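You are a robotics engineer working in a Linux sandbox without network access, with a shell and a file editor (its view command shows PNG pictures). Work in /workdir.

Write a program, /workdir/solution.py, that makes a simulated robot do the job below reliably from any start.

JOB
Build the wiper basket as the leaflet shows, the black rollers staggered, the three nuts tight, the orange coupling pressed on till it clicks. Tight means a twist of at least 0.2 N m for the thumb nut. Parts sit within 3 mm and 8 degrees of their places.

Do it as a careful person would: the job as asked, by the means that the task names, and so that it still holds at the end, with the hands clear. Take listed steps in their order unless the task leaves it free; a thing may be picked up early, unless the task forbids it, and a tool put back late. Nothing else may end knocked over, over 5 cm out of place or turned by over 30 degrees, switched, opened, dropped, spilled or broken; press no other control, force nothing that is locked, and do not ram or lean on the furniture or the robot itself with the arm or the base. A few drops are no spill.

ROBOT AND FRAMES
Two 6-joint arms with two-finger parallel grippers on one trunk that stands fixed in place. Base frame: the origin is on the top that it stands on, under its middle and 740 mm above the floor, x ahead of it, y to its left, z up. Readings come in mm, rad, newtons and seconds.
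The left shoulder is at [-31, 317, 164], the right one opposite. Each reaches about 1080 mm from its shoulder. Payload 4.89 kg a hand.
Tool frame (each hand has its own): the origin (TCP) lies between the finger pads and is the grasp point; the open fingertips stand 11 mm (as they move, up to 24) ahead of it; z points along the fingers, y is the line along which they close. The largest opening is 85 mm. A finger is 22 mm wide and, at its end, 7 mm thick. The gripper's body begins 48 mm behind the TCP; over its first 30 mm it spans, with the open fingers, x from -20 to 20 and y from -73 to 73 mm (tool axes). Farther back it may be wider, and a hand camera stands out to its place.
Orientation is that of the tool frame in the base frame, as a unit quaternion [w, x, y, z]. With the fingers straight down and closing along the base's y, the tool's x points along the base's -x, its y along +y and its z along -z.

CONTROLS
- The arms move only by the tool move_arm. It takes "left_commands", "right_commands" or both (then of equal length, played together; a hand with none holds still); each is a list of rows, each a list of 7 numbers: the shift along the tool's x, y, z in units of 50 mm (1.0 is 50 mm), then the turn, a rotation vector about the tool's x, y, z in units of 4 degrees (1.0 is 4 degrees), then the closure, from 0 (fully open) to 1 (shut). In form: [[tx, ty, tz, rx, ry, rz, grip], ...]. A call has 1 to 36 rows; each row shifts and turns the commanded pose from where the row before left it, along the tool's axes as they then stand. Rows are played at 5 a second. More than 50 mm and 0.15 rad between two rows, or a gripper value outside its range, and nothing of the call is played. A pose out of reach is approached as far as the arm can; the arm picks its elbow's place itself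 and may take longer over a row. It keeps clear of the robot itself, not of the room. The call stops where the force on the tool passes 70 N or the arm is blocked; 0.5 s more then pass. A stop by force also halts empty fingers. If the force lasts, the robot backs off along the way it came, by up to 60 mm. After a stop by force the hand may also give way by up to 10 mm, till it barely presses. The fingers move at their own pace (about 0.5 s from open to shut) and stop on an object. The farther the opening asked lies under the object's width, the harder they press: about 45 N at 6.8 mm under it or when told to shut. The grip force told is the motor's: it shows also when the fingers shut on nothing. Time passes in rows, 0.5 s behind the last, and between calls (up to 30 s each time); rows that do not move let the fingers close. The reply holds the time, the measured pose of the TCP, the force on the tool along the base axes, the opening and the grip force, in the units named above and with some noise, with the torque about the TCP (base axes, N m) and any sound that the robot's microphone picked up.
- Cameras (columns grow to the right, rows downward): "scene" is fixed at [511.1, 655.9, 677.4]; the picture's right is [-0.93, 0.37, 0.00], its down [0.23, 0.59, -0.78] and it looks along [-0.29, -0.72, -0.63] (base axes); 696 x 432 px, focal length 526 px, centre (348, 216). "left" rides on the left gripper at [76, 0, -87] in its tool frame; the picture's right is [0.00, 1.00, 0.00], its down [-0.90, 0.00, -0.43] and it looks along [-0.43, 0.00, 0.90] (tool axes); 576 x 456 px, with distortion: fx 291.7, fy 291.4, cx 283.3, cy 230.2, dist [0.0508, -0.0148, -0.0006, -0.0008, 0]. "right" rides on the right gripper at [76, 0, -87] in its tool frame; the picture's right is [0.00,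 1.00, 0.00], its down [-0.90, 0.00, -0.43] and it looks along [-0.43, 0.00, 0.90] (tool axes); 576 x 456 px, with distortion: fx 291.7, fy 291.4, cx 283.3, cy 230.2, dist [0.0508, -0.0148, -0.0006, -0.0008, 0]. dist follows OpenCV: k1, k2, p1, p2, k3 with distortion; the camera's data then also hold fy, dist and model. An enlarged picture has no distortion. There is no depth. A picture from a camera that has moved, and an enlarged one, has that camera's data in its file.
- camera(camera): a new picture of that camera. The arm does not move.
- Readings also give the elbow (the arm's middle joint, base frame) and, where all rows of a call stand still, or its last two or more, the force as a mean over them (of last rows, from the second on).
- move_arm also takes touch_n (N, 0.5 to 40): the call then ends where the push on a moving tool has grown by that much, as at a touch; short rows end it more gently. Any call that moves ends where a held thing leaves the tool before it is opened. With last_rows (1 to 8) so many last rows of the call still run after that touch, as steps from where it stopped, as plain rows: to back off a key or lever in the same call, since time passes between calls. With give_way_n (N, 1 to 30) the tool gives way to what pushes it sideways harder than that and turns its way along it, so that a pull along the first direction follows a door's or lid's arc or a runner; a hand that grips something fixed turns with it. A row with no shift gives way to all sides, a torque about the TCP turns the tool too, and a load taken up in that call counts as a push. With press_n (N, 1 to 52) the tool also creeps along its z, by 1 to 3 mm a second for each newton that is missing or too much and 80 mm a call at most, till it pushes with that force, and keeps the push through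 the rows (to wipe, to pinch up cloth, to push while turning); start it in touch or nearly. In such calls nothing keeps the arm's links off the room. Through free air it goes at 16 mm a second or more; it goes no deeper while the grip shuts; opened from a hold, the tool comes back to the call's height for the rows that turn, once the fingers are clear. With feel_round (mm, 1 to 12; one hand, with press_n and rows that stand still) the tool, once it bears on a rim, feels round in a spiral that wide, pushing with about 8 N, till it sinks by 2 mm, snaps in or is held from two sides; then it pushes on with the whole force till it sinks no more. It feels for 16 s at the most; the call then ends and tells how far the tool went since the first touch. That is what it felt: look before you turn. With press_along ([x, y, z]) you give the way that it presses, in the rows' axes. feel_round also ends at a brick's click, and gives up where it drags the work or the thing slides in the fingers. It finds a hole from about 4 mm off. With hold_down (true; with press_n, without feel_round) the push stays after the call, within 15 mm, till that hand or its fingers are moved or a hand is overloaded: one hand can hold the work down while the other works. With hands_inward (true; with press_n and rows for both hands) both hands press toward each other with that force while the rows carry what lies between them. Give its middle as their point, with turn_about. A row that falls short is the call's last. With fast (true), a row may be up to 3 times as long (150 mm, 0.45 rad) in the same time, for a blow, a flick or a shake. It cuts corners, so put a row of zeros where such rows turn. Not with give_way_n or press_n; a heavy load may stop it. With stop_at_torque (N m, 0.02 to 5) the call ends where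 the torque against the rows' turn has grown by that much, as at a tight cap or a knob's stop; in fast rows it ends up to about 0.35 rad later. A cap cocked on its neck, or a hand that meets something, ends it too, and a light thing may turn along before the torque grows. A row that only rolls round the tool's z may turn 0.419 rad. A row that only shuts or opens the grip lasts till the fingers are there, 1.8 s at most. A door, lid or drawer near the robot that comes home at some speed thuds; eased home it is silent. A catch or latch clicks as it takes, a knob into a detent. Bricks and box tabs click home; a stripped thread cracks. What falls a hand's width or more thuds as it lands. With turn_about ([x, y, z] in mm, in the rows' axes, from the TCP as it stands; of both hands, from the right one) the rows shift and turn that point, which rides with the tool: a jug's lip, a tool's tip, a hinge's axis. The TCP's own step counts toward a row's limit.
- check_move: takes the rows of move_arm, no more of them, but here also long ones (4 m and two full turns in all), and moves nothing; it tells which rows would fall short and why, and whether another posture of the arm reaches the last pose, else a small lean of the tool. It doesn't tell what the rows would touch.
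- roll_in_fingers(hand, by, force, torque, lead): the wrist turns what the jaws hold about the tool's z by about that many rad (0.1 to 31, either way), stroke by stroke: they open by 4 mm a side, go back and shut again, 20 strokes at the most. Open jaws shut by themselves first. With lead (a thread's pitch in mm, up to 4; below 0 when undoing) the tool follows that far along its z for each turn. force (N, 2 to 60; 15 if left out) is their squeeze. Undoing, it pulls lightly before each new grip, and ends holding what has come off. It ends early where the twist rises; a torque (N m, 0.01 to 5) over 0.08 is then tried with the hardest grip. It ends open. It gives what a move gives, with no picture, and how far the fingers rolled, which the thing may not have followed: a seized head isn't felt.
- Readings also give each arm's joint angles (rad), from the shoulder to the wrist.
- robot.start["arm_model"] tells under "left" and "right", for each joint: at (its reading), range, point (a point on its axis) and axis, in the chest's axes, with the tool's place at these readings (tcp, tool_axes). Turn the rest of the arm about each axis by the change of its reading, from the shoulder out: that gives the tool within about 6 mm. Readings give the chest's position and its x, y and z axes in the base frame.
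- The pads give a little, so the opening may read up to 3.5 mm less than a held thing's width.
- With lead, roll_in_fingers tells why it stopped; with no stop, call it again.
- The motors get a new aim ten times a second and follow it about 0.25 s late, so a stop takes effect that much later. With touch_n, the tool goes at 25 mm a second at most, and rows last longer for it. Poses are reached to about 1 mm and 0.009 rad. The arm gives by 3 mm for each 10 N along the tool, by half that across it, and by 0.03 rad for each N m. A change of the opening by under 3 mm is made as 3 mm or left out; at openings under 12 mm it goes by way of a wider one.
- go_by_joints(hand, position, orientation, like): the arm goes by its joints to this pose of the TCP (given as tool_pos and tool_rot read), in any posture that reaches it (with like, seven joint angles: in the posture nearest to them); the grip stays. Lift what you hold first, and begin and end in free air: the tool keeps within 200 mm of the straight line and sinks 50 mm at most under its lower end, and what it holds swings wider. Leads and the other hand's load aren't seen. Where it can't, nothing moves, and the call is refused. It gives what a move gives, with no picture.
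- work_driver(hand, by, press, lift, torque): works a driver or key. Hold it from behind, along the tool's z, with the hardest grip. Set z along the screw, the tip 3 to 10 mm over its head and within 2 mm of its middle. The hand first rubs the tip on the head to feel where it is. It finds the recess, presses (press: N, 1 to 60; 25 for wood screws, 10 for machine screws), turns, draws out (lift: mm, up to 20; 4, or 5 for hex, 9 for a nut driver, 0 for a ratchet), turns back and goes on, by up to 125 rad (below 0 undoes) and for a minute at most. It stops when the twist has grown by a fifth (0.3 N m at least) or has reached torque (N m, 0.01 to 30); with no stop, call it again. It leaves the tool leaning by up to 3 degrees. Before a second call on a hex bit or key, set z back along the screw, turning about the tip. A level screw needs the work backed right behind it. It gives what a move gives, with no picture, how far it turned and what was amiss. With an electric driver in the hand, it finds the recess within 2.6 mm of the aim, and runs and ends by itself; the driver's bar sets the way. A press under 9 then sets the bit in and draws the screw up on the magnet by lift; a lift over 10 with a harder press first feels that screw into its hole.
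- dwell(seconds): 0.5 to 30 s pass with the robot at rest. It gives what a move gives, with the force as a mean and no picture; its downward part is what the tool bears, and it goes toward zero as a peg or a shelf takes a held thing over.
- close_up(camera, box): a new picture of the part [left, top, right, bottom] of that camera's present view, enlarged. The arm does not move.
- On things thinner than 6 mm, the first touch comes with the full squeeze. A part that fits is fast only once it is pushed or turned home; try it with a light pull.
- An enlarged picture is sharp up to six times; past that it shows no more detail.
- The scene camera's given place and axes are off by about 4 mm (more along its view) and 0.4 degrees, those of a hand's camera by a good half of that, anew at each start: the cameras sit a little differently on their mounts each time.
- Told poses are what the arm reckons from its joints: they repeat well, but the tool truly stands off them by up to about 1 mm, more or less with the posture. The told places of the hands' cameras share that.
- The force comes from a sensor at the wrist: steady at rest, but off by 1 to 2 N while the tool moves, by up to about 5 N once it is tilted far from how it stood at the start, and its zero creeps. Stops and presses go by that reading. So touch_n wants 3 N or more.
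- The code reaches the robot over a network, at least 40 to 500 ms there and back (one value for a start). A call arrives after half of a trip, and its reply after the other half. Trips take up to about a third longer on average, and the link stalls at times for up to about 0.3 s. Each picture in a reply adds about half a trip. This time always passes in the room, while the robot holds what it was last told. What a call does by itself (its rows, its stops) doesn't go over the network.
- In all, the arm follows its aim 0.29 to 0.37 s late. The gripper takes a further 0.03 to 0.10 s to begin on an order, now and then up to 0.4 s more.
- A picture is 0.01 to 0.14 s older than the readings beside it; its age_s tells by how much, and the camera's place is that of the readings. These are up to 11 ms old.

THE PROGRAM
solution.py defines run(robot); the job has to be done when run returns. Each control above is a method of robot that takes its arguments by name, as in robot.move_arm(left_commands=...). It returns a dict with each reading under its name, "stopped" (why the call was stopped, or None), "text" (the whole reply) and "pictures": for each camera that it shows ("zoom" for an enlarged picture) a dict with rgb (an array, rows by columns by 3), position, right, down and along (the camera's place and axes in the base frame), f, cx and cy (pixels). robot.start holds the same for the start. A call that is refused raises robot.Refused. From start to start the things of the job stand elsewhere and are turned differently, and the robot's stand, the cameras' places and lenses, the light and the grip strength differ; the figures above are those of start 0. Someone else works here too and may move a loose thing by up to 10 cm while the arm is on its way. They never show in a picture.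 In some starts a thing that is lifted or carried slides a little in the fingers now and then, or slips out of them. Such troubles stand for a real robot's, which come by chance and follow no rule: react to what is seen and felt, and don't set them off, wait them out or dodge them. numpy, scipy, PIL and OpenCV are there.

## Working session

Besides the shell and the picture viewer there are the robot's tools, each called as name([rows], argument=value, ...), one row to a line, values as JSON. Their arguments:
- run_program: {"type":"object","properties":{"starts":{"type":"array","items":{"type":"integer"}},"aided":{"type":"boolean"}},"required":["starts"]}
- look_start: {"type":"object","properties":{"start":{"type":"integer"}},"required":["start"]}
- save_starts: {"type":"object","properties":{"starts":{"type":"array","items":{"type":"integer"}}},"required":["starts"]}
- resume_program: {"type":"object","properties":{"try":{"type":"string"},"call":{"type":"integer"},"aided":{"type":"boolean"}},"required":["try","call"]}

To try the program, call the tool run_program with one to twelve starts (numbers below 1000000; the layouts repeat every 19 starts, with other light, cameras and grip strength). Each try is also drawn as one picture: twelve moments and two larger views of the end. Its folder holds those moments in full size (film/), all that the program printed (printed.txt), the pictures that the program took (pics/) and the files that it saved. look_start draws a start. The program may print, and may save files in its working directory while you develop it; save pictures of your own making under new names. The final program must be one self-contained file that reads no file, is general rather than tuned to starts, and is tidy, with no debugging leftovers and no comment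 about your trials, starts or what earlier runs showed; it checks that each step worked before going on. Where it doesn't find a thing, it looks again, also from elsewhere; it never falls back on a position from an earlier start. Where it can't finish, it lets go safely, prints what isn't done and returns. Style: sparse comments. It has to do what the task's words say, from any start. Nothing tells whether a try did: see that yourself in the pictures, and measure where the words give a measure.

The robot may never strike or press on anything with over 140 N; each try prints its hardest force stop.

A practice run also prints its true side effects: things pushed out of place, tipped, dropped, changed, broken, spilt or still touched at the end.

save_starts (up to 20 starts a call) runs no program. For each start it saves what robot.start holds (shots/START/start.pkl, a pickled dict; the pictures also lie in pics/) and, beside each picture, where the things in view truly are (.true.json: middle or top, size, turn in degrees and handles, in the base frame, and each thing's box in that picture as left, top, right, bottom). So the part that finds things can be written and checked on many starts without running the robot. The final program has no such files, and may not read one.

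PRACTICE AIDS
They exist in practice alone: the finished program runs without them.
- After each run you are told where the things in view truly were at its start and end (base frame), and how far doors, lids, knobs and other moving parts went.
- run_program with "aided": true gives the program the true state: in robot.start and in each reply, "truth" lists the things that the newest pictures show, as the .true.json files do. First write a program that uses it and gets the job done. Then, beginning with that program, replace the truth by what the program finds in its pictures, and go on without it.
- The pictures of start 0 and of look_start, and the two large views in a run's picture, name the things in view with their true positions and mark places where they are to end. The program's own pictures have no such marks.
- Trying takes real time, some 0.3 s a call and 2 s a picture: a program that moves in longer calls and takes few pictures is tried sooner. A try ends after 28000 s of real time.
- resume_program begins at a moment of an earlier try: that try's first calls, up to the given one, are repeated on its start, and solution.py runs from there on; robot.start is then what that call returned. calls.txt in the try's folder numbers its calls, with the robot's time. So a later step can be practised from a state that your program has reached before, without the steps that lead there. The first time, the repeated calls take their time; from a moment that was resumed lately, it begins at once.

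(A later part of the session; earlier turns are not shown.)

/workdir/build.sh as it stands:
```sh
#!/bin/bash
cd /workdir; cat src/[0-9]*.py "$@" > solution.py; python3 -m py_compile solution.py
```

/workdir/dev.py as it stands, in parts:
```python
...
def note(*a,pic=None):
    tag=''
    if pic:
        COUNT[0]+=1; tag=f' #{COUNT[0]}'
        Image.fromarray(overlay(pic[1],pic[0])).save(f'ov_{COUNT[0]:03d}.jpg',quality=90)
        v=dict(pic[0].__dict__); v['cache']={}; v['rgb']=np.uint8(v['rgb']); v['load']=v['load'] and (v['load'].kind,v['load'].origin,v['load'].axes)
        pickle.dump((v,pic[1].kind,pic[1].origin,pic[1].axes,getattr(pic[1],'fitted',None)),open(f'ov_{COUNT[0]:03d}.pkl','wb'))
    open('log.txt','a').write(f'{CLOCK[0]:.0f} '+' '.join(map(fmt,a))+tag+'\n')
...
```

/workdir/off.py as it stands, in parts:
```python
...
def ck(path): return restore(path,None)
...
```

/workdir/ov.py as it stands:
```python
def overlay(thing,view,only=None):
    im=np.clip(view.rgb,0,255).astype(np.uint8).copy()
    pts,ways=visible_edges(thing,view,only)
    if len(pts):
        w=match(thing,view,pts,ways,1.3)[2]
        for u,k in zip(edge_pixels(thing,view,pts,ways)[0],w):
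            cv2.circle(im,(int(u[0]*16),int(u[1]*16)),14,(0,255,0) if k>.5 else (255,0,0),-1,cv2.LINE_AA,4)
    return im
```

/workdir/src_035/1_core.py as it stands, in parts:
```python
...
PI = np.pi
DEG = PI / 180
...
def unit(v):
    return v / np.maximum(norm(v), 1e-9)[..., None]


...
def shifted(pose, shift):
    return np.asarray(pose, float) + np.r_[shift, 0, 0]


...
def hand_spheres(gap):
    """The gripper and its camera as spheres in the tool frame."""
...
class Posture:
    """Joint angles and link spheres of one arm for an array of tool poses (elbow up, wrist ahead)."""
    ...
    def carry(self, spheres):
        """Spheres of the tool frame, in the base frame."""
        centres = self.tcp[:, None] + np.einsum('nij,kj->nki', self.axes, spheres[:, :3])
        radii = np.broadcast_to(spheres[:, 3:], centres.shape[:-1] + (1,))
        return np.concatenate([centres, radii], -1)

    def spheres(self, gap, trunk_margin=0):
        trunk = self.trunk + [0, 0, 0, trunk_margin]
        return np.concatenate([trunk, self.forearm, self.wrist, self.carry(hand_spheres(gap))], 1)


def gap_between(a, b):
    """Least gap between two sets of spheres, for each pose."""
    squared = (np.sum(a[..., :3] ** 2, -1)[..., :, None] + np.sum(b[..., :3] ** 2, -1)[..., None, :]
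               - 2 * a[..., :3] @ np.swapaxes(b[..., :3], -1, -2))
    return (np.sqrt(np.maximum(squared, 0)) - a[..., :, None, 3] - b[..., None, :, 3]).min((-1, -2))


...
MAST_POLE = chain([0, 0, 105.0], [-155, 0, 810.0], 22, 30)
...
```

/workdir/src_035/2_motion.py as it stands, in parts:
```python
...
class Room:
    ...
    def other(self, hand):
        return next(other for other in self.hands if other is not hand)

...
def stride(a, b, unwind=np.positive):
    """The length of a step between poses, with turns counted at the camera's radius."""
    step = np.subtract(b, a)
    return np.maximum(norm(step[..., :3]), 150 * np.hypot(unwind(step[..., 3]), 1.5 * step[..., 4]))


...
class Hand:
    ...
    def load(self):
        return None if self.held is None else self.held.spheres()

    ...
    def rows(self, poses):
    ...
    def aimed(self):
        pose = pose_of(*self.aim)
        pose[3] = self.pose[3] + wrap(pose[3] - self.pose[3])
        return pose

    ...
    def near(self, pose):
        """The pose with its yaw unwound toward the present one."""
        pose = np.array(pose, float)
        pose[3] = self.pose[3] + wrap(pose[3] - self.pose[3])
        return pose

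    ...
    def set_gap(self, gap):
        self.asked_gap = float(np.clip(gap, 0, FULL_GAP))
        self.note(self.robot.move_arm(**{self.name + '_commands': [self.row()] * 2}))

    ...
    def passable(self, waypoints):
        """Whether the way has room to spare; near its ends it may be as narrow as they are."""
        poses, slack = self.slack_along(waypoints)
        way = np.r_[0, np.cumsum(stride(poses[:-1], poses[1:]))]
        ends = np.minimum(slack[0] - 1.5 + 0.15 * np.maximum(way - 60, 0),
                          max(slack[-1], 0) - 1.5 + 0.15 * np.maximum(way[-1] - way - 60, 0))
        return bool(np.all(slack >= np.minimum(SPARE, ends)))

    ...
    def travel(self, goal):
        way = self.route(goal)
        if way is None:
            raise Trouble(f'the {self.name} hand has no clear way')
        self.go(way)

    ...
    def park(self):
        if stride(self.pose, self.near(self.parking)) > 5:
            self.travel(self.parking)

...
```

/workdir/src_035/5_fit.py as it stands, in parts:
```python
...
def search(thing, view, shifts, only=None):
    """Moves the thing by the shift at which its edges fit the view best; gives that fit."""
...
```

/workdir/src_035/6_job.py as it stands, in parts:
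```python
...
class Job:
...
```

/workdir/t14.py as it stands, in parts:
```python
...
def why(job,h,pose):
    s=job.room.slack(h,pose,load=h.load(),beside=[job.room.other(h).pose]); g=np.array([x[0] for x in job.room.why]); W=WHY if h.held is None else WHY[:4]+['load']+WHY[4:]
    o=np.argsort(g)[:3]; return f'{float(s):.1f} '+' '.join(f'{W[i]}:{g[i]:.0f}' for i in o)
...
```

View /workdir/tmp.png

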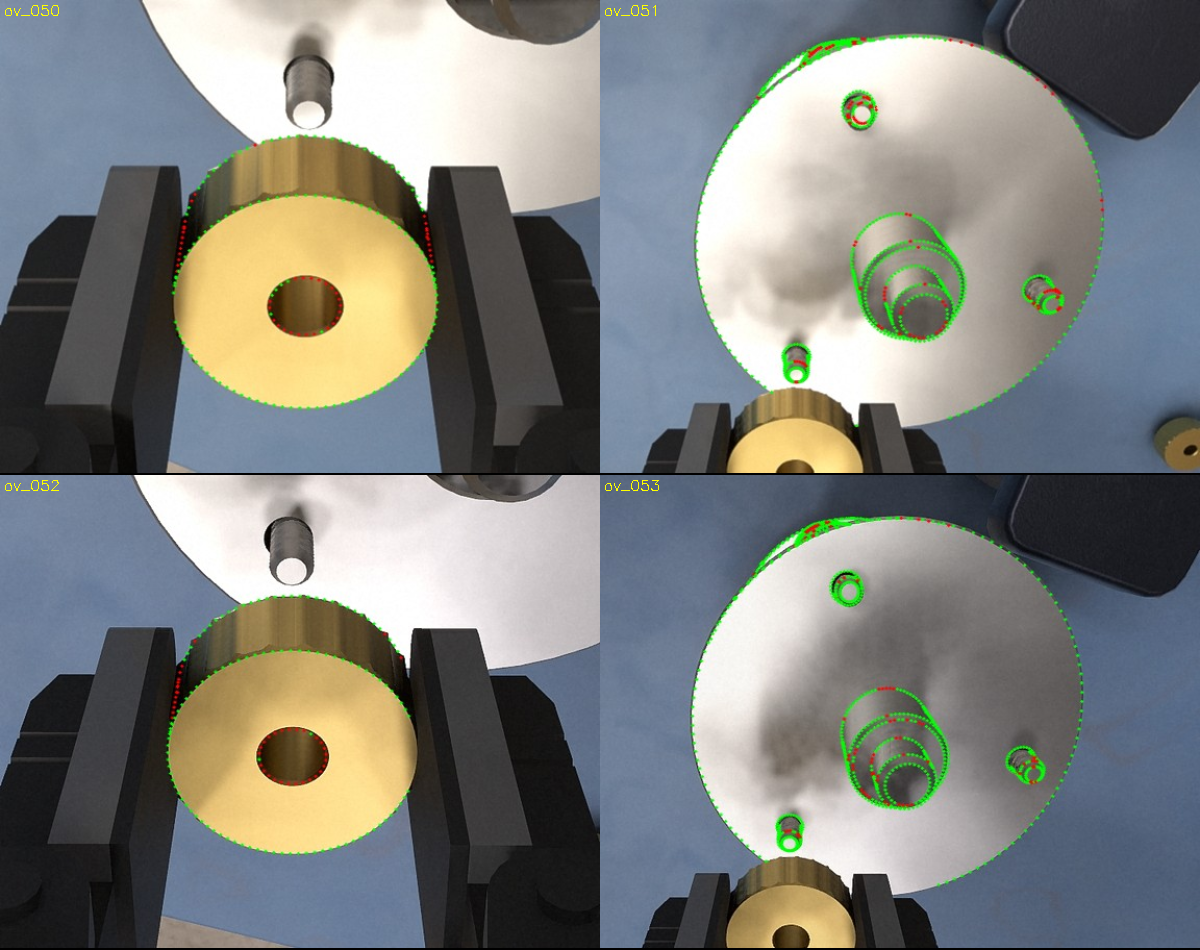

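```bash
cd /workdir; grep -n "turned" runs/035_start5[47]/log.txt runs/035_start60/log.txt | cut -c1-90; echo; sed -n '/=== ck .* short roller on rod 2 in layer 2/,/=== ck .* rod 1 in layer 3/p' runs/035_start60/log.txt | cut -c1-260
```

```text
runs/035_start54/log.txt:134:446  turned [-0.4 0.1 4.8] [-0.5 -0.8 4.2]
runs/035_start54/log.txt:177:665  turned [1.2 -0.1 3.6] [1.7 -5.7 5.2]
runs/035_start54/log.txt:220:880  turned [1.2 -0.1 3.5] [3.9 -3.6 4.9]
runs/035_start57/log.txt:174:623  turned [0.5 0.3 4.2] [1.3 2.3 3.5]
runs/035_start57/log.txt:209:822  turned [-0.2 0.2 3.4] [0.1 1.3 4.5]
runs/035_start57/log.txt:253:1050  turned [-0.2 -0.4 3.4] [-1.4 -1.7 4.7]
runs/035_start60/log.txt:158:716  turned [0.5 -1.0 3.5] [1.0 -1.3 5.0]
runs/035_start60/log.txt:194:930  turned [-0.0 0.3 3.8] [-0.4 0.8 3.7]
runs/035_start60/log.txt:238:1150  turned [-1.0 -0.9 3.1] [-3.1 -1.1 4.2]

233 === ck 5 call 97/96 short roller on rod 2 in layer 2
239 hover right short roller [218.8 -165.6] [-180.0 -12.0] 20.72
239  seen 0.99 [1.6 -2.0 0.0] [0.0 0.0 1.0] #25
246  gap 0.00 [0.0 -0.2 -0.1]
249 TROUBLE short roller on rod 2 in layer 2 the right hand did not find its grip
249 === ck 6 call 105/105 LOCATE
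256  basket 0.86 [-0.1 -0.8 0.4] -0.13 [-0.2 -0.1] #26
294 things plat 85,255 0.89; coup -26,315 0.86; long 59,-160 0.79; nut 301,287 0.78; nut 249,240 0.77; long -21,-221 0.77; shor 207,-227 0.76; shor 155,-197 0.75; long 104,-235 0.73; nut 274,150 0.50;
294 === ck 7 call 121/121 short roller on rod 2 in layer 2
312 hover right short roller [154.7 -197.3] [-180.0 -12.0] 19.52
312  seen 0.99 [0.1 -0.9 0.0] [0.0 0.0 1.0] #27
320  gap 25.10 [-0.9 -0.4 0.3]
331 TROUBLE short roller on rod 2 in layer 2 the right hand was stopped: it fell short
331 === ck 8 call 131/131 LOCATE
345  basket 0.86 [0.8 1.3 0.1] 0.01 [-0.2 -0.0] #28
383 things plat 84,254 0.87; coup -26,314 0.84; long -21,-221 0.80; nut 274,150 0.76; nut 302,286 0.74; shor 207,-227 0.74; nut 248,241 0.73; long 58,-158 0.73; long 104,-235 0.72;
383 === ck 9 call 147/147 short roller on rod 2 in layer 2
406 ready [59.7 -12.2]
406  held 0.70 6 [-1.0 0.1 -0.9] [-0.0 -0.0 -0.0] #29
406  basket 0.82 [-0.7 -0.6 -0.2] 0.13 [-0.0 -0.0] #30
409  entry [0.1 -0.3 0.6] [0.0 0.2 -0.3] fall 11.95
414  down [0.1 -0.1 0.9] [-0.1 0.4 -0.2]
417  basket 0.84 [-0.1 -0.1 0.0] 0.02 [-0.0 0.0] #31
417  shown 0.89
417 === ck 10 call 156/155 long roller on rod 3 in layer 2
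422 TROUBLE long roller on rod 3 in layer 2 the right hand was stopped: it fell short
422 === ck 11 call 158/158 LOCATE
426 TROUBLE long roller on rod 3 in layer 2 the right hand was stopped: it fell short
426 === ck 12 call 160/160 LOCATE
428 TROUBLE long roller on rod 3 in layer 2 the right hand was stopped: it fell short
428 === ck 13 call 161/161 LOCATE
430 TROUBLE long roller on rod 3 in layer 2 the right hand was stopped: it fell short
430 === ck 14 call 162/162 LOCATE
433  basket 0.87 [0.7 0.5 1.0] -0.05 [0.3 0.0] #32
473 things plat 85,255 0.89; coup -26,315 0.86; long -22,-220 0.80; long 59,-159 0.79; nut 302,287 0.77; nut 249,241 0.77; shor 207,-227 0.77; long 104,-234 0.75; nut 273,150 0.52;
473 === ck 15 call 176/176 long roller on rod 3 in layer 2
491 hover right long roller [103.8 -234.2] [-100.0 -12.0] 13.21
491  seen 0.92 [1.5 -0.4 0.0] [0.0 0.0 1.0] #33
498  gap 26.10 [-1.3 -0.7 1.0]
504 ready [-100.1 -12.0]
504  held 0.90 1 [0.2 0.5 -0.2] [-0.0 0.0 -0.0] #34
504  basket 0.75 [-0.6 -0.3 -1.4] 0.30 [-0.0 -0.0] #35
508  entry [-0.0 0.1 -0.5] [-0.8 -1.2 0.3] fall 1.00
514  down [-0.1 0.3 -0.7] [-0.8 -1.1 -0.5]
517  basket 0.82 [0.1 -0.2 0.1] -0.32 [-0.0 0.1] #36
517  shown 0.78
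517 === ck 16 call 193/192 long roller on rod 1 in layer 3
```

```bash
cd /workdir; sed -n '/=== ck .* nut on rod 2$/,/coupling on the hub/p' runs/035_start51/log.txt | grep -v "  run\|twists" | cut -c1-260; echo; sed -n '/=== ck .* short roller on rod 2 in layer 2/,/=== ck .* rod 3 in layer 2/p' runs/035_start68/log.txt | cut -c1-200
```

```text
710 === ck 16 call 319/318 nut on rod 2
730 TROUBLE nut on rod 2 the right hand was stopped: it fell short
730 === ck 17 call 323/323 LOCATE
744  basket 0.88 [-0.2 0.9 0.2] -1.16 [-0.1 0.5] #64
784 things nut 164,203 0.92; nut 263,231 0.90; coup 191,297 0.86;
784 === ck 18 call 340/340 nut on rod 2
790 hover left nut [263.0 231.0] [-180.0 0.0] 15.38
790  seen 0.86 [-0.8 -2.1 0.0] [0.0 0.0 1.0] #65
799  gap 24.80 [0.9 -0.1 0.3]
804 ready [148.2 -0.2]
804  held 0.84 1 [-0.4 -0.5 -0.2] [-0.1 0.0 0.0] #66
804  basket 0.82 [0.2 -1.9 0.1] 0.91 [-0.1 0.1] #67
809  entry [-0.2 -0.2 -0.6] [1.1 0.2 -0.4] [0.0 -0.5 28.3]
812    ! touch
813  touch [-0.1 0.2 4.0] [1.1 0.5 0.6] [-0.0 0.2 0.0]
817  turned [-1.1 -0.1 3.6] [-3.0 -0.8 4.8]
822  basket 0.82 [-0.5 0.7 -0.1] 0.45 [-0.0 0.0] #68
822  shown 0.96
822 === ck 19 call 360/359 nut on rod 2 tight
822 plans 4 4
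826  basket 0.83 [0.1 0.0 0.5] -0.05 [-0.0 0.1] #69
837 pin right [145.3 -70.7 52.3] [305.5 45.0] 8.78 0
849    ! touch
849  pin touch [1.4 -0.3 -13.3] [-2.1 -2.8 1.4]
851  pinned [1.6 -0.5 -13.5] [-4.7 -6.2 18.3]
851  basket 0.84 [0.0 -0.1 -0.1] -0.01 [-0.0 0.0] #70
959    ! torque
988  basket 0.79 [-0.5 0.3 -0.3] 0.42 [0.1 -0.0] #71
988  seated 0.95
988 === ck 20 call 417/416 nut on rod 3
995 hover left nut [163.6 203.0] [150.0 -12.0] 13.61
995  seen 0.87 [-0.2 -2.6 0.0] [0.0 0.0 1.0] #72
1002  gap 0.00 [1.8 1.4 0.8]
1006 TROUBLE nut on rod 3 the left hand did not find its grip
1006 === ck 21 call 425/425 LOCATE
1012  basket 0.88 [0.2 0.5 -1.3] 0.56 [0.0 -0.0] #73
1053 things nut 200,163 0.90; coup 191,297 0.86;
1053 === ck 22 call 442/442 nut on rod 3
1060 hover left nut [200.2 163.3] [-180.0 0.0] 17.24
1060  seen 0.88 [-0.7 -2.1 0.0] [0.0 0.0 1.0] #74
1066  gap 26.50 [0.9 0.2 0.8]
1074 ready [90.4 -0.2]
1074  held 0.83 1 [-1.2 -0.1 -0.1] [-0.4 -0.0 0.0] #75
1074  basket 0.74 [-0.4 0.1 1.2] -0.46 [-0.2 -0.2] #76
1083  entry [0.7 -2.2 -2.4] [1.1 0.7 0.2] [-0.8 -0.1 28.6]
1085    ! touch
1086  touch [0.2 -1.4 3.9] [-0.7 -0.3 -0.1] [-0.0 0.1 0.0]
1090  turned [0.2 -1.2 3.6] [-3.3 -1.5 3.9]
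1095  basket 0.78 [-0.0 -0.1 -0.2] 0.26 [-0.0 0.1] #77
1095  shown 0.97
1095 === ck 23 call 463/462 nut on rod 3 tight
1095 plans 1.47 4 4
1101  basket 0.76 [-0.1 -0.0 -0.2] 0.02 [-0.1 0.0] #78
1108 TROUBLE nut on rod 3 tight the right hand was stopped: it fell short
1108 === ck 24 call 467/467 LOCATE
1118  basket 0.84 [0.0 -0.1 -0.1] 0.05 [-0.1 -0.0] #79
1159 things coup 190,297 0.87;
1159 === ck 25 call 485/485 nut on rod 3 tight
1159 plans 1.31 4 4
1167  basket 0.80 [-0.0 1.1 0.2] 0.12 [0.2 -0.0] #80
1175 TROUBLE nut on rod 3 tight the left hand was stopped: it fell short
1175 === ck 26 call 490/490 LOCATE
1185  basket 0.83 [0.2 0.3 -0.6] -0.22 [-0.0 0.1] #81
1224 things coup 191,297 0.87;
1224 === ck 27 call 508/508 nut on rod 3 tight
1224 plans 2.84 4 4
1233  basket 0.80 [-0.3 -0.2 0.7] 0.22 [0.2 -0.0] #82
1244 pin left [163.3 18.4 49.7] [48.0 55.0] 11.60 0
1253    ! touch
1253  pin touch [-0.3 -0.4 -13.1] [2.9 -1.5 0.8]
1255  pinned [-0.1 -0.2 -13.3] [-0.7 1.9 18.7]
1255  basket 0.79 [-0.1 0.1 -0.1] -0.03 [0.2 -0.0] #83
1401    ! torque
1430 TROUBLE nut on rod 3 tight the left hand was stopped: it fell short
1430 === ck 28 call 586/586 LOCATE
1446  basket 0.83 [-0.4 -0.3 -0.5] -0.92 [0.2 0.1] #84
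1483 things coup 191,297 0.88;
1483 === ck 29 call 604/604 nut on rod 3 tight
1483 plans 2.35 4 4
1491  basket 0.74 [0.5 0.0 0.4] 0.46 [0.2 0.2] #85
1502 pin left [161.9 18.8 49.4] [56.5 55.0] 11.20 0
1514    ! touch
1514  pin touch [0.3 -0.8 -12.9] [2.2 -1.4 1.6]
1515  pinned [0.5 -0.6 -13.1] [-0.6 1.5 17.7]
1515  basket 0.74 [0.1 0.0 -0.1] -0.08 [0.2 0.2] #86
1539    ! torque
1556  basket 0.82 [-0.9 -0.9 0.1] -2.28 [0.1 0.0] #87
1556  seated 0.86
1556 === ck 30 call 639/638 coupling on the hub

246 === ck 5 call 96/95 short roller on rod 2 in layer 2
252 hover right short roller [256.8 -211.6] [-20.0 0.0] 19.35
252  seen 0.85 [-0.1 -1.9 0.0] [0.0 0.0 1.0] #25
260  gap 0.00 [0.3 -0.2 0.9]
264 TROUBLE short roller on rod 2 in layer 2 the right hand did not find its grip
264 === ck 6 call 105/105 LOCATE
274  basket 0.86 [-0.1 -0.5 0.4] 0.07 [-0.1 -0.1] #26
313 things plat 62,139 0.93; long 294,-128 0.89; long 96,-227 0.89; nut 156,125 0.89; long -29,-287 0.88; coup 49,287 0.87; nut 249,191 0.86; shor 192,-142 0.86; nut 203,304 0.79; shor 164,-338 0.73;
313 === ck 7 call 121/121 short roller on rod 2 in layer 2
329 hover right short roller [192.0 -142.5] [-180.0 0.0] 24.63
329  seen 0.94 [0.1 -0.2 0.0] [0.0 0.0 1.0] #27
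335  gap 25.90 [1.1 0.2 2.0]
348 ready [29.8 0.1]
348  held 0.72 1 [2.0 0.4 -0.3] [-0.2 0.0 -0.0] #28
348  basket 0.83 [0.3 0.3 -0.4] -0.04 [-0.0 -0.1] #29
352  entry [-0.5 -0.4 -0.8] [0.8 -0.8 0.6] fall 11.95
357  down [-0.7 -0.4 -0.9] [0.3 0.1 0.4]
361  basket 0.84 [-0.2 -0.2 -0.1] 0.16 [0.0 -0.1] #30
361  shown 0.87
361 === ck 8 call 138/137 long roller on rod 3 in layer 2
```

```bash
cd /workdir; ls runs/035_start60 | grep -v "^ov_\|^ck_"; sed -n '128,133p;155,164p' runs/035_start60/calls.txt | cut -c1-250; echo; sed -n '319,324p;464,468p;487,491p;583,587p' runs/035_start51/calls.txt | cut -c1-250; cat off.py; cat t14.py
```

```text
calls.txt
film
film.png
log.txt
pics
printed.txt
solution.py
128 319.8 s move_arm
129 321.8 s move_arm
130 324.6 s move_arm
131 331.2 s move_arm
132 333.2 s move_arm
133 340.6 s move_arm
155 417.3 s move_arm
156 417.5 s close_up
157 420.1 s move_arm
158 422.5 s move_arm
159 423.9 s move_arm
160 425.7 s move_arm
161 427.6 s move_arm
162 429.5 s move_arm
163 432.7 s move_arm
164 432.9 s close_up

319 710.1 s close_up
320 715.1 s move_arm
321 722.1 s move_arm
322 728.2 s move_arm
323 730.1 s move_arm
324 737.1 s move_arm
464 1100.9 s move_arm
465 1101.0 s close_up
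466 1105.6 s move_arm
467 1108.3 s move_arm
468 1110.1 s move_arm
487 1166.8 s move_arm
488 1166.8 s close_up
489 1171.3 s move_arm
490 1174.6 s move_arm
491 1176.3 s move_arm
583 1415.3 s move_arm
584 1421.6 s move_arm
585 1427.8 s move_arm
586 1429.7 s move_arm
587 1431.5 s move_arm
import sys,time,os
src=open('/workdir/solution.py').read(); exec(src)
def note(*a,pic=None): print(*map(fmt,a))
def ck(path): return restore(path,None)
WHY='t-foot t-trunk w-trunk t-fore floor mastposts pole shoulder fixed loose basket other'.split()
exec(open('off.py').read())
def why(job,h,pose):
    s=job.room.slack(h,pose,load=h.load(),beside=[job.room.other(h).pose]); g=np.array([x[0] for x in job.room.why]); W=WHY if h.held is None else WHY[:4]+['load']+WHY[4:]
    o=np.argsort(g)[:3]; return f'{float(s):.1f} '+' '.join(f'{W[i]}:{g[i]:.0f}' for i in o)
def show(job,h,a,b,sp=40):
    for p in line(a,b,sp):
        A=Posture(h.side,p); print('  ',p[:3].round(),(p[3:]/DEG).round(),'roll',A.roll.round(2),'bend',A.bend.round(2),A.ok,why(job,h,p))
if __name__=='__main__':
  for f,n in (('runs/033_start48/ck_02.pkl',0),(sorted(glob.glob('runs/032_start38/ck_*.pkl'))[-1],1)):
    job=ck(f); h=job.hands[n]; print(f,job.room.leaflet.round(2),h.pose.round(2),job.room.other(h).pose.round(2))
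    show(job,h,h.aimed(),h.near(h.parking),60)
```

```bash
cd /workdir; cat > t17.py <<'EOF'
exec(open('t14.py').read().split("if __name__")[0])
np.set_printoptions(suppress=True,linewidth=170)
def P(p): return np.r_[p[:3].round(),(p[3:]/DEG).round()]
for s,cks in ((60,(8,10,11,12,13,14)),(51,(17,24,26,28))):
  for c in cks:
    job=ck(f'runs/035_start{s}/ck_{c:02d}.pkl'); print('==',s,c)
    for h in job.hands:
        if stride(h.pose,h.near(h.parking))>5:
            A=Posture(h.side,h.pose)
            print(' ',h.name,P(h.pose),'q',np.array(h.reply[h.name+'_joint angles']).round(2),'roll',A.roll.round(2),'bend',A.bend.round(2),why(job,h,h.pose),'dead',[P(d-h.pose) for d in h.dead_ends[-1:]])
    print('  ',[l for l in job.hands[1].reply['text'].split('\n') if not l.startswith(('left','right','clock','chest'))][:3], [l for l in job.hands[0].reply['text'].split('\n') if not l.startswith(('left','right','clock','chest'))][:3])
EOF
python3 t17.py 2>&1 | cut -c1-330
```

```text
== 60 8
  right [106.  77. 196.  26. -12.] q [ 1.28  0.01  0.    2.01  2.17  1.73 -2.31] roll [-2.31] bend [2.01] 0.0 other:0 basket:24 pole:27 dead [array([-4., 15.,  0., 11.,  0.])]
   [] []
== 60 10
  right [ 99. 109. 196.  60. -12.] q [ 1.26  0.04  0.    2.    2.25  1.62 -2.93] roll [-2.93] bend [2.] 2.5 basket:30 pole:32 t-fore:61 dead []
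   [] []
== 60 11
  right [ 99.  88. 192.  38. -11.] q [ 1.28  0.02  0.    2.01  2.19  1.68 -2.53] roll [-2.53] bend [2.01] 0.0 other:0 basket:23 pole:26 dead [array([ -5., -28., -11.,   7.,   1.])]
   [] []
== 60 12
Traceback (most recent call last):
  File "/workdir/t17.py", line 10, in <module>
    print(' ',h.name,P(h.pose),'q',np.array(h.reply[h.name+'_joint angles']).round(2),'roll',A.roll.round(2),'bend',A.bend.round(2),why(job,h,h.pose),'dead',[P(d-h.pose) for d in h.dead_ends[-1:]])
                                                                                                                                    ~~~^^^^^^^^^^^^^^
  File "<string>", line 4, in why
  File "<string>", line 4, in <genexpr>
IndexError: list index out of range
```

```bash
cd /workdir; sed -i "s/W=WHY if h.held is None else WHY\[:4\]+\['load'\]+WHY\[4:\]/W=(WHY if h.held is None else WHY[:4]+['load']+WHY[4:])[:-1]+['dead']*9/" t14.py; python3 t17.py 2>&1 | grep -v "^   \[\] \[\]" | cut -c1-250; python3 - <<'EOF'
import pickle
s=pickle.load(open('/workdir/shots/3/start.pkl','rb')); 
for side in ('left','right'):
    print([ (j['range']) for j in s['arm_model'][side]['joints']] if 'joints' in s['arm_model'][side] else s['arm_model'][side])
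EOF
```

```text
== 60 8
  right [106.  77. 196.  26. -12.] q [ 1.28  0.01  0.    2.01  2.17  1.73 -2.31] roll [-2.31] bend [2.01] 0.0 dead:0 basket:24 pole:27 dead [array([-4., 15.,  0., 11.,  0.])]
== 60 10
  right [ 99. 109. 196.  60. -12.] q [ 1.26  0.04  0.    2.    2.25  1.62 -2.93] roll [-2.93] bend [2.] 2.5 basket:30 pole:32 t-fore:61 dead []
== 60 11
  right [ 99.  88. 192.  38. -11.] q [ 1.28  0.02  0.    2.01  2.19  1.68 -2.53] roll [-2.53] bend [2.01] 0.0 dead:0 basket:23 pole:26 dead [array([ -5., -28., -11.,   7.,   1.])]
== 60 12
  right [ 99.  88. 191.  38. -11.] q [ 1.28  0.02  0.    2.01  2.2   1.68 -2.53] roll [-2.53] bend [2.01] -0.6 dead:-1 dead:0 pole:26 dead [array([ 4., -1.,  6., 11.,  1.])]
== 60 13
  right [ 99.  88. 191.  38. -11.] q [ 1.28  0.02  0.    2.01  2.2   1.68 -2.53] roll [-2.53] bend [2.01] -0.6 dead:-1 dead:-0 dead:0 dead [array([ 5., -1.,  9., 11.,  1.])]
== 60 14
  right [ 99.  88. 191.  38. -11.] q [ 1.28  0.02  0.    2.01  2.2   1.68 -2.53] roll [-2.53] bend [2.01] -0.6 dead:-1 dead:-0 dead:0 dead [array([ 9., -2., 15., 11.,  2.])]
== 51 17
  right [ 297. -441.  331.  -34.   -0.] q [-0.69 -0.74  0.    2.07  1.34  1.57  3.05] roll [3.05] bend [2.07] -12.0 dead:0 pole:35 t-fore:62 dead [array([  0.,   0.,  -0., -11.,   0.])]
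== 51 24
  left [103. -50. 204.  90.  -0.] q [ 1.2  -0.03  0.    1.97  1.95  1.58 -0.37] roll [-0.38] bend [1.97] 12.6 basket:13 pole:44 t-fore:62 dead []
  right [ 285. -339.  269. -141.   17.] q [-0.67 -1.03  0.    2.31  1.35  1.28 -1.34] roll [-1.34] bend [2.31] -0.0 dead:-0 pole:17 fixed:34 dead [array([-11.,  22., -17.,   8.,   3.])]
== 51 26
  left [275. 334. 260. 131.  16.] q [-0.67 -1.03  0.    2.32  1.31  1.29 -1.53] roll [-1.53] bend [2.32] -0.0 dead:-0 pole:17 fixed:35 dead [array([ -7., -25., -16.,  -7.,   3.])]
  right [103. -51. 206. -90.  -0.] q [ 1.09 -0.3   0.    2.19  1.88  1.57 -0.48] roll [-0.48] bend [2.19] 14.8 basket:15 pole:45 shoulder:49 dead [array([ 171., -266.,   47.,  -43.,   20.])]
== 51 28
  left [298. 440. 332.  34.   0.] q [-0.68 -0.73  0.    2.06  1.33  1.57  3.06] roll [3.06] bend [2.06] -12.0 dead:-0 pole:38 t-fore:62 dead [array([ 0.,  0., -0., 11., -0.])]
  right [104. -49. 207. -90.  -0.] q [ 1.09 -0.3   0.    2.18  1.88  1.57 -0.49] roll [-0.48] bend [2.18] 14.6 basket:15 pole:45 shoulder:49 dead [array([ 170., -267.,   46.,  -43.,   20.])]
{'at': [0.21415, 0.0459, 0.0, 1.48789, 1.53414, 1.57062, 0.2138], 'range': [[-2.96706, 2.96706], [-1.65806, 1.95477], [0.0, 0.0], [0.03491, 2.86234], [-1.15192, 4.76475], [-2.96706, 2.96706], [-3.05433, 3.05433]], 'point': [[60.0, 420.0, 0.0], [30.7, 285.2, 0.0], [30.7, 285.2, 0.0], [77.6, 409.0, 424.6], [460.3, 325.8, 439.1], [433.4, 201.7, 439.1], [531.1, 180.4, 339.1]], 'axis': [[0.0, 0.0, -1.0], [0.2125, 0.9772, 0.0], [0.0, 0.0, 0.0], [0.2125, 0.9772, 0.0], [-0.2125, -0.9772, 0.0], [0.9772, -0.2125, 0.0004], [-0.0004, 0.0002, 1.0]], 'slides': [False, False, False, False, False, False, False], 'tcp': [531.2, 180.4, 197.1], 'tool_axes': [[-1.0, 0.0003, -0.0004], [0.0003, 1.0, -0.0002], [0.0004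, -0.0002, -1.0]]}
{'at': [0.01344, 0.02531, 0.0, 1.73468, 1.76034, 1.57062, 0.01379], 'range': [[-2.96706, 2.96706], [-1.65806, 1.95477], [0.0, 0.0], [0.03491, 2.86234], [-1.15192, 4.76475], [-2.96706, 2.96706], [-3.05433, 3.05433]], 'point': [[60.0, -420.0, 0.0], [58.1, -282.0, 0.0], [58.1, -282.0, 0.0], [70.7, -412.9, 424.9], [455.6, -407.7, 351.2], [453.9, -280.7, 351.2], [554.0, -279.3, 251.2]], 'axis': [[0.0, 0.0, 1.0], [-0.0134, 0.9999, 0.0], [0.0, 0.0, 0.0], [-0.0134, 0.9999, 0.0], [0.0134, -0.9999, 0.0], [-0.9999, -0.0134, -0.0004], [0.0004, 0.0001, -1.0]], 'slides': [False, False, False, False, False, False, False], 'tcp': [554.0, -279.3, 109.2], 'tool_axes': [[-1.0, 0.0003, -0.0004], [0.0003, 1.0, 0.0001], [0.0004, 0.0001, -1.0]]}
```

```bash
cd /workdir; ls runs/034_start1; head -c 2500 runs/034_start1/log.txt; echo; tail -40 runs/034_start1/solution.py
```

```text
calls.txt
film
film.png
log.txt
pics
printed.txt
solution.py
9 probe 0 22 he other arm tool-upper 5 tool-fore 39 tool-wrist 99
9 right hand would fall short: row 23, 24, 25, 26, 27, 28, 29, 30 (row 23: the arm would meet the other arm; short by 4.0 mm and 0.0 rad; no clear posture reaches the last pose from here)
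9 probe 0 22 he other arm tool-upper 7 wrist-upper 10 wrist-fore 50
9 probe 0 29 None wrist-wrist -4 tool-upper 31 tool-tool 41
9 probe 0 25 he other arm tool-upper -3 tool-fore 57 wrist-fore 90
9 probe 0 18 he other arm tool-upper 9 wrist-upper 72 wrist-fore 132
9 probe 0 24 he other arm wrist-upper 2 tool-upper 43 wrist-fore 44
9 probe 0 24 he other arm tool-upper -11 wrist-upper 66 wrist-fore 83
9 probe 0 29 he other arm tool-upper -8 tool-fore 36 wrist-wrist 64
9 probe 0 29 None wrist-upper -6 tool-upper 18 wrist-fore 102
9 probe 0 28 he other arm tool-upper -15 wrist-upper 49 wrist-fore 51
9 probe 0 9 he other arm tool-upper 22 wrist-upper 37 wrist-fore 133
9 probe 0 22 he other arm wrist-upper -4 tool-upper 13 wrist-fore 109
9 probe 0 13 he other arm tool-upper 20 tool-tool 134 wrist-upper 153
9 probe 0 27 he other arm wrist-upper -19 tool-upper -1 wrist-fore 50
20 probe 1 29 None wrist-tool -2 tool-tool 15 wrist-wrist 123
20 probe 1 29 None tool-tool -12 wrist-tool 24 wrist-wrist 77
20 probe 1 29 None tool-tool -10 wrist-tool 73 wrist-wrist 174
20 probe 1 27 he other arm wrist-tool -9 tool-tool 4 wrist-wrist 90
20 probe 1 24 he other arm wrist-tool -6 tool-tool 9 fore-tool 143
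20 probe 1 29 None tool-tool -1 wrist-tool 101 tool-wrist 116
20 probe 1 29 None tool-tool -12 wrist-tool 92 tool-wrist 112
20 probe 1 29 None tool-tool -15 tool-wrist 64 wrist-tool 123
20 probe 1 29 None tool-tool -13 wrist-tool 46 wrist-wrist 139
20 probe 1 29 None tool-tool -0 tool-wrist 83 wrist-wrist 119
20 probe 1 29 None tool-tool -6 wrist-tool 81 wrist-wrist 197
20 probe 1 29 None tool-tool -23 tool-wrist 65 wrist-wrist 158
20 probe 1 29 None tool-tool -14 wrist-tool 22 tool-wrist 142
20 probe 1 29 None tool-tool -18 wrist-tool 72 wrist-wrist 162
31 probe 2 23 he other arm wrist-wrist -9 wrist-tool -8 tool-tool 10
31 probe 2 29 None tool-tool -28 wrist-tool 52 wrist-wrist 58
31 probe 2 22 he other arm wrist-tool -7 tool-tool 11 wrist-wrist 93
31 probe 2 26 he other arm wrist-tool -6 tool-tool 16 fore-tool 116
31 probe 2 26 he other arm tool-tool -5 wrist-tool -3 wrist-wrist 13
31 probe 2 27 he other arm tool-tool -6 wrist-tool 1 wrist-wrist 69
31 probe 2 29 None tool-tool -19 wrist-wrist 65 tool-wrist 65
31 probe 2 25 h
def run(robot):
    robot=Proxy(robot)
    try:
        if robot.start.get('clock',1)>0:
            job=restore('/workdir/'+open('/workdir/resume.txt').read().strip(),robot); patch(job)
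            job.work(); job.finish(); print('left',len(job.todo))
        else: _run(robot)
    except Exception:
        note('FAILED',traceback.format_exc()[-900:]); print(traceback.format_exc()[-200:])
    note('END')

import re
START=int(os.getcwd().split('start')[-1])
def groups(side,pose,gap):
    a=Posture(side,pose); return [a.trunk[:,5:],a.forearm,a.wrist,a.carry(hand_spheres(gap))]
def _run(robot):
    job=Job(robot); room=job.room; L,R=job.hands; rng=np.random.default_rng(START)
    room.leaflet=np.array([900,0,0,1200.])
    for h in (R,L): h.park()
    for h in (R,L): h.set_gap(36)
    A,B=(L,R) if START%2 else (R,L); s=A.side
    for k,stay in enumerate([None,[200,20*s,310,s*90*DEG,55*DEG],[200,0,330,rng.uniform(-PI,PI),0],[200,20*s,310,s*rng.uniform(20,140)*DEG,40*DEG]]):
        try:
            if stay is not None: A.travel(np.array(stay,float))
        except Trouble as e: note('skip',e); continue
        GA=groups(A.side,A.pose,36); SA=np.concatenate(GA,1); n=0
        for _ in range(4000):
            p=np.r_[rng.uniform(80,330),rng.uniform(-200,300)*s if k==0 else rng.uniform(-250,120)*s,rng.uniform(100,420),rng.uniform(-PI,PI),rng.uniform(-.6,1.1)*(rng.random()<.6)]
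            p=B.near(p); d=unit(rng.normal(size=3)); P=np.array([shifted(p,d*3*i) for i in range(30)])
            if not Posture(B.side,P).ok.all(): continue
            g=gap_between(Posture(B.side,P).spheres(36),SA[0])
            if not(45<g[0]<60 and g[-1]<0): continue
            if room.slack(B,P,beside=[]).min()<8 or not B.passable([B.aimed(),p]): continue
            r=robot.check_move(**{B.name+'_commands':B.rows(P)}); m=re.search(r'row (\d+): ([^;)]*)',r['text'])
            i=int(m[1])-1 if m else 29
            G=np.array([[gap_between(a,b)[0] for a in GA] for b in groups(B.side,P[i],36)])
            o=np.argsort(G.ravel())[:3]; N='upper fore wrist tool'.split()
            note('probe',k,i,m and m[2][-12:],*[f'{N[j//4]}-{N[j%4]} {G.ravel()[j]:.0f}' for j in o]); n+=1
            if n==1 and k==0: note(r['text'][:400])
            if n==14: break
```

```bash
cd /workdir; cp exp.py exp_verify.py; cat > exp.py <<'EOF'

import re
START=int(os.getcwd().split('start')[-1])
def _run(robot):
    job=Job(robot); room=job.room; L,R=job.hands; rng=np.random.default_rng(START)
    room.leaflet=np.array([900,0,0,1200.])
    for h in (R,L): h.park()
    for h in (R,L): h.set_gap(40)
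    B=R if START%2 else L; s=B.side; out=[]
    def probe(P,tag):
        r=robot.check_move(**{B.name+'_commands':B.rows(P)}); m=re.search(r'row (\d+): ([^;)]*)',r['text'])
        i=int(m[1])-1 if m else None
        out.append((B.side,P,i,m and m[2],r['text'])); pickle.dump(out,open('probe.pkl','wb'))
        note('probe',tag,i,m and m[2])
    way=[np.array([250,50*s,300,-20*s*DEG,0])]
    def M(p): p=np.array(p,float); p[3:]*=DEG; p[1]*=-s; p[3]*=-s; return p
    a=M([160,100,230,30,-12]); B.travel(a)
    for q in ([99,109,196,60,-12],[99,88,192,38,-11],[106,77,196,26,-12]):
        q=B.near(M(q))
        for d in ([0,-40,0,0,0],[0,40,0,0,0],[-40,0,0,0,0],[0,0,-40,0,0],[0,0,60,0,0],[0,-40,0,-40,0],[0,0,0,30,0]):
            probe(np.linspace(q,q+M(d),20),('case',q.round(1),d))
    B.park()
    for k in range(3):
      if k==1: B.travel(np.array([250,-20*s,300,-90*s*DEG,0]))
      if k==2: B.travel(np.array([250,-20*s,300,90*s*DEG,0]))
      n=0
      for _ in range(9000):
            p=np.r_[rng.uniform(60,330),rng.uniform(-150,420)*s,rng.uniform(40,380),rng.uniform(-PI,PI),rng.uniform(-1,1.1)*(rng.random()<.7)]
            p=B.near(p); d=unit(rng.normal(size=3)); P=np.array([shifted(p,d*3*i) for i in range(30)])
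            A=Posture(B.side,P)
            if not A.ok.all(): continue
            g=gap_between(A.spheres(40),MAST_POLE)
            if not(45<g[0]<70 and g[-1]<5): continue
            if gap_between(A.spheres(40),room.other(B).spheres(room.other(B).pose)).min()<45: continue
            if not B.passable([B.aimed(),p]): continue
            probe(P,k); n+=1
            if n==30: break
EOF
./build.sh dev.py exp.py
```

```text
(no output)
```

run_program(starts=[60,3], aided=true)

```text
start 60: the program ran to its end; ended at 78 s after 106 calls; force stops 0; side effects: none; picture: runs/036_start60/film.png
truly, at the start (base frame, mm): wiper frame middle [132.0, 94.0, 73.0], turned 119.0 degrees; short roller middle [155.0, -198.0, 13.0], turned 113.0 degrees; long roller middle [-19.0, -221.0, 23.0], turned 77.0 degrees; long roller middle [60.0, -159.0, 23.0], turned 119.0 degrees; long roller middle [106.0, -54.0, 23.0], turned 109.0 degrees; short roller middle [221.0, -167.0, 13.0], turned 73.0 degrees; long roller middle [106.0, -234.0, 23.0], turned 100.0 degrees; long roller middle [132.0, -114.0, 23.0], turned 87.0 degrees; long roller middle [273.0, 59.0, 23.0], turned 61.0 degrees; short roller middle [263.0, -56.0, 13.0], turned 100.0 degrees; top plate middle [82.0, 257.0, 20.0], turned 76.0 degrees; thumb nut middle [274.0, 150.0, 8.0], turned 99.0 degrees; thumb nut middle [249.0, 240.0, 8.0], turned 59.0 degrees; thumb nut middle [303.0, 286.0, 8.0], turned 124.0 degrees
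truly, at the end (base frame, mm): wiper frame middle [132.0, 94.0, 73.0], turned 119.0 degrees; short roller middle [155.0, -198.0, 13.0], turned 113.0 degrees; short roller middle [221.0, -167.0, 13.0], turned 73.0 degrees; long roller middle [106.0, -234.0, 23.0], turned 100.0 degrees; long roller middle [273.0, 59.0, 23.0], turned 61.0 degrees; short roller middle [263.0, -56.0, 13.0], turned 100.0 degrees; top plate middle [82.0, 257.0, 20.0], turned 76.0 degrees; thumb nut middle [274.0, 150.0, 8.0], turned 99.0 degrees; thumb nut middle [249.0, 240.0, 8.0], turned 59.0 degrees; thumb nut middle [303.0, 286.0, 8.0], turned 124.0 degrees

start 3: the program ran to its end; ended at 79 s after 97 calls; force stops 0; side effects: none; picture: runs/036_start3/film.png
truly, at the start (base frame, mm): wiper frame middle [132.0, 94.0, 73.0], turned 119.0 degrees; short roller middle [155.0, -198.0, 13.0], turned 113.0 degrees; long roller middle [60.0, -159.0, 23.0], turned 119.0 degrees; long roller middle [106.0, -54.0, 23.0], turned 109.0 degrees; short roller middle [221.0, -167.0, 13.0], turned 73.0 degrees; long roller middle [106.0, -234.0, 23.0], turned 100.0 degrees; long roller middle [132.0, -114.0, 23.0], turned 87.0 degrees; long roller middle [273.0, 59.0, 23.0], turned 61.0 degrees; top plate middle [82.0, 257.0, 20.0], turned 76.0 degrees; thumb nut middle [274.0, 150.0, 8.0], turned 99.0 degrees; thumb nut middle [249.0, 240.0, 8.0], turned 59.0 degrees; thumb nut middle [303.0, 286.0, 8.0], turned 124.0 degrees; drive coupling middle [-26.0, 313.0, 16.0], turned 90.0 degrees
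truly, at the end (base frame, mm): wiper frame middle [132.0, 94.0, 73.0], turned 119.0 degrees; short roller middle [155.0, -198.0, 13.0], turned 113.0 degrees; long roller middle [-19.0, -221.0, 23.0], turned 77.0 degrees; long roller middle [60.0, -159.0, 23.0], turned 119.0 degrees; long roller middle [106.0, -54.0, 23.0], turned 109.0 degrees; short roller middle [221.0, -167.0, 13.0], turned 73.0 degrees; long roller middle [106.0, -234.0, 23.0], turned 100.0 degrees; long roller middle [132.0, -114.0, 23.0], turned 87.0 degrees; long roller middle [273.0, 59.0, 23.0], turned 61.0 degrees; short roller middle [263.0, -56.0, 13.0], turned 100.0 degrees; top plate middle [82.0, 257.0, 20.0], turned 76.0 degrees; thumb nut middle [274.0, 150.0, 8.0], turned 99.0 degrees; thumb nut middle [249.0, 240.0, 8.0], turned 59.0 degrees; thumb nut middle [303.0, 286.0, 8.0], turned 124.0 degrees; drive coupling middle [-26.0, 313.0, 16.0], turned 90.0 degrees
```

```bash
cd /workdir; cat > t18.py <<'EOF'
exec(open('off.py').read())
np.set_printoptions(suppress=True,linewidth=170)
for f in ('runs/036_start3/probe.pkl','runs/036_start60/probe.pkl'):
  out=pickle.load(open(f,'rb')); print(f,len(out))
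  for n,(side,P,i,why,text) in enumerate(out):
    if n<21 and f.endswith('60/probe.pkl'): continue
    j=len(P)-1 if i is None else i
    A=Posture(side,P[j]); O=Posture(-side,np.array([300,-440*side,330,PI,0])).spheres(40)
    G=dict(upper=A.trunk[0,5:],fore=A.forearm[0],wrist=A.wrist[0],tool=A.carry(hand_spheres(40))[0])
    res=[]
    for k,S in G.items():
        g=np.array([gap_between(s[None],MAST_POLE) for s in S]); res.append((g.min(),k,g.argmin(),S[g.argmin(),:3].round()))
    res.sort(key=lambda r:r[0])
    if n<21 or i is not None or res[0][0]<-15: print(n,i,why and why[-22:],f'{res[0][1]}{res[0][2]} {res[0][0]:.0f}',res[0][3],f'{res[1][1]} {res[1][0]:.0f}',f'other {gap_between(A.spheres(40),O)[0]:.0f}')
EOF
python3 t18.py | cut -c1-110 | head -100
```

```text
Traceback (most recent call last):
  File "/workdir/t18.py", line 1, in <module>
    exec(open('off.py').read())
    ~~~~^^^^^^^^^^^^^^^^^^^^^^^
  File "<string>", line 2, in <module>
  File "<string>", line 1916, in <module>
ValueError: invalid literal for int() with base 10: '/workdir'
```

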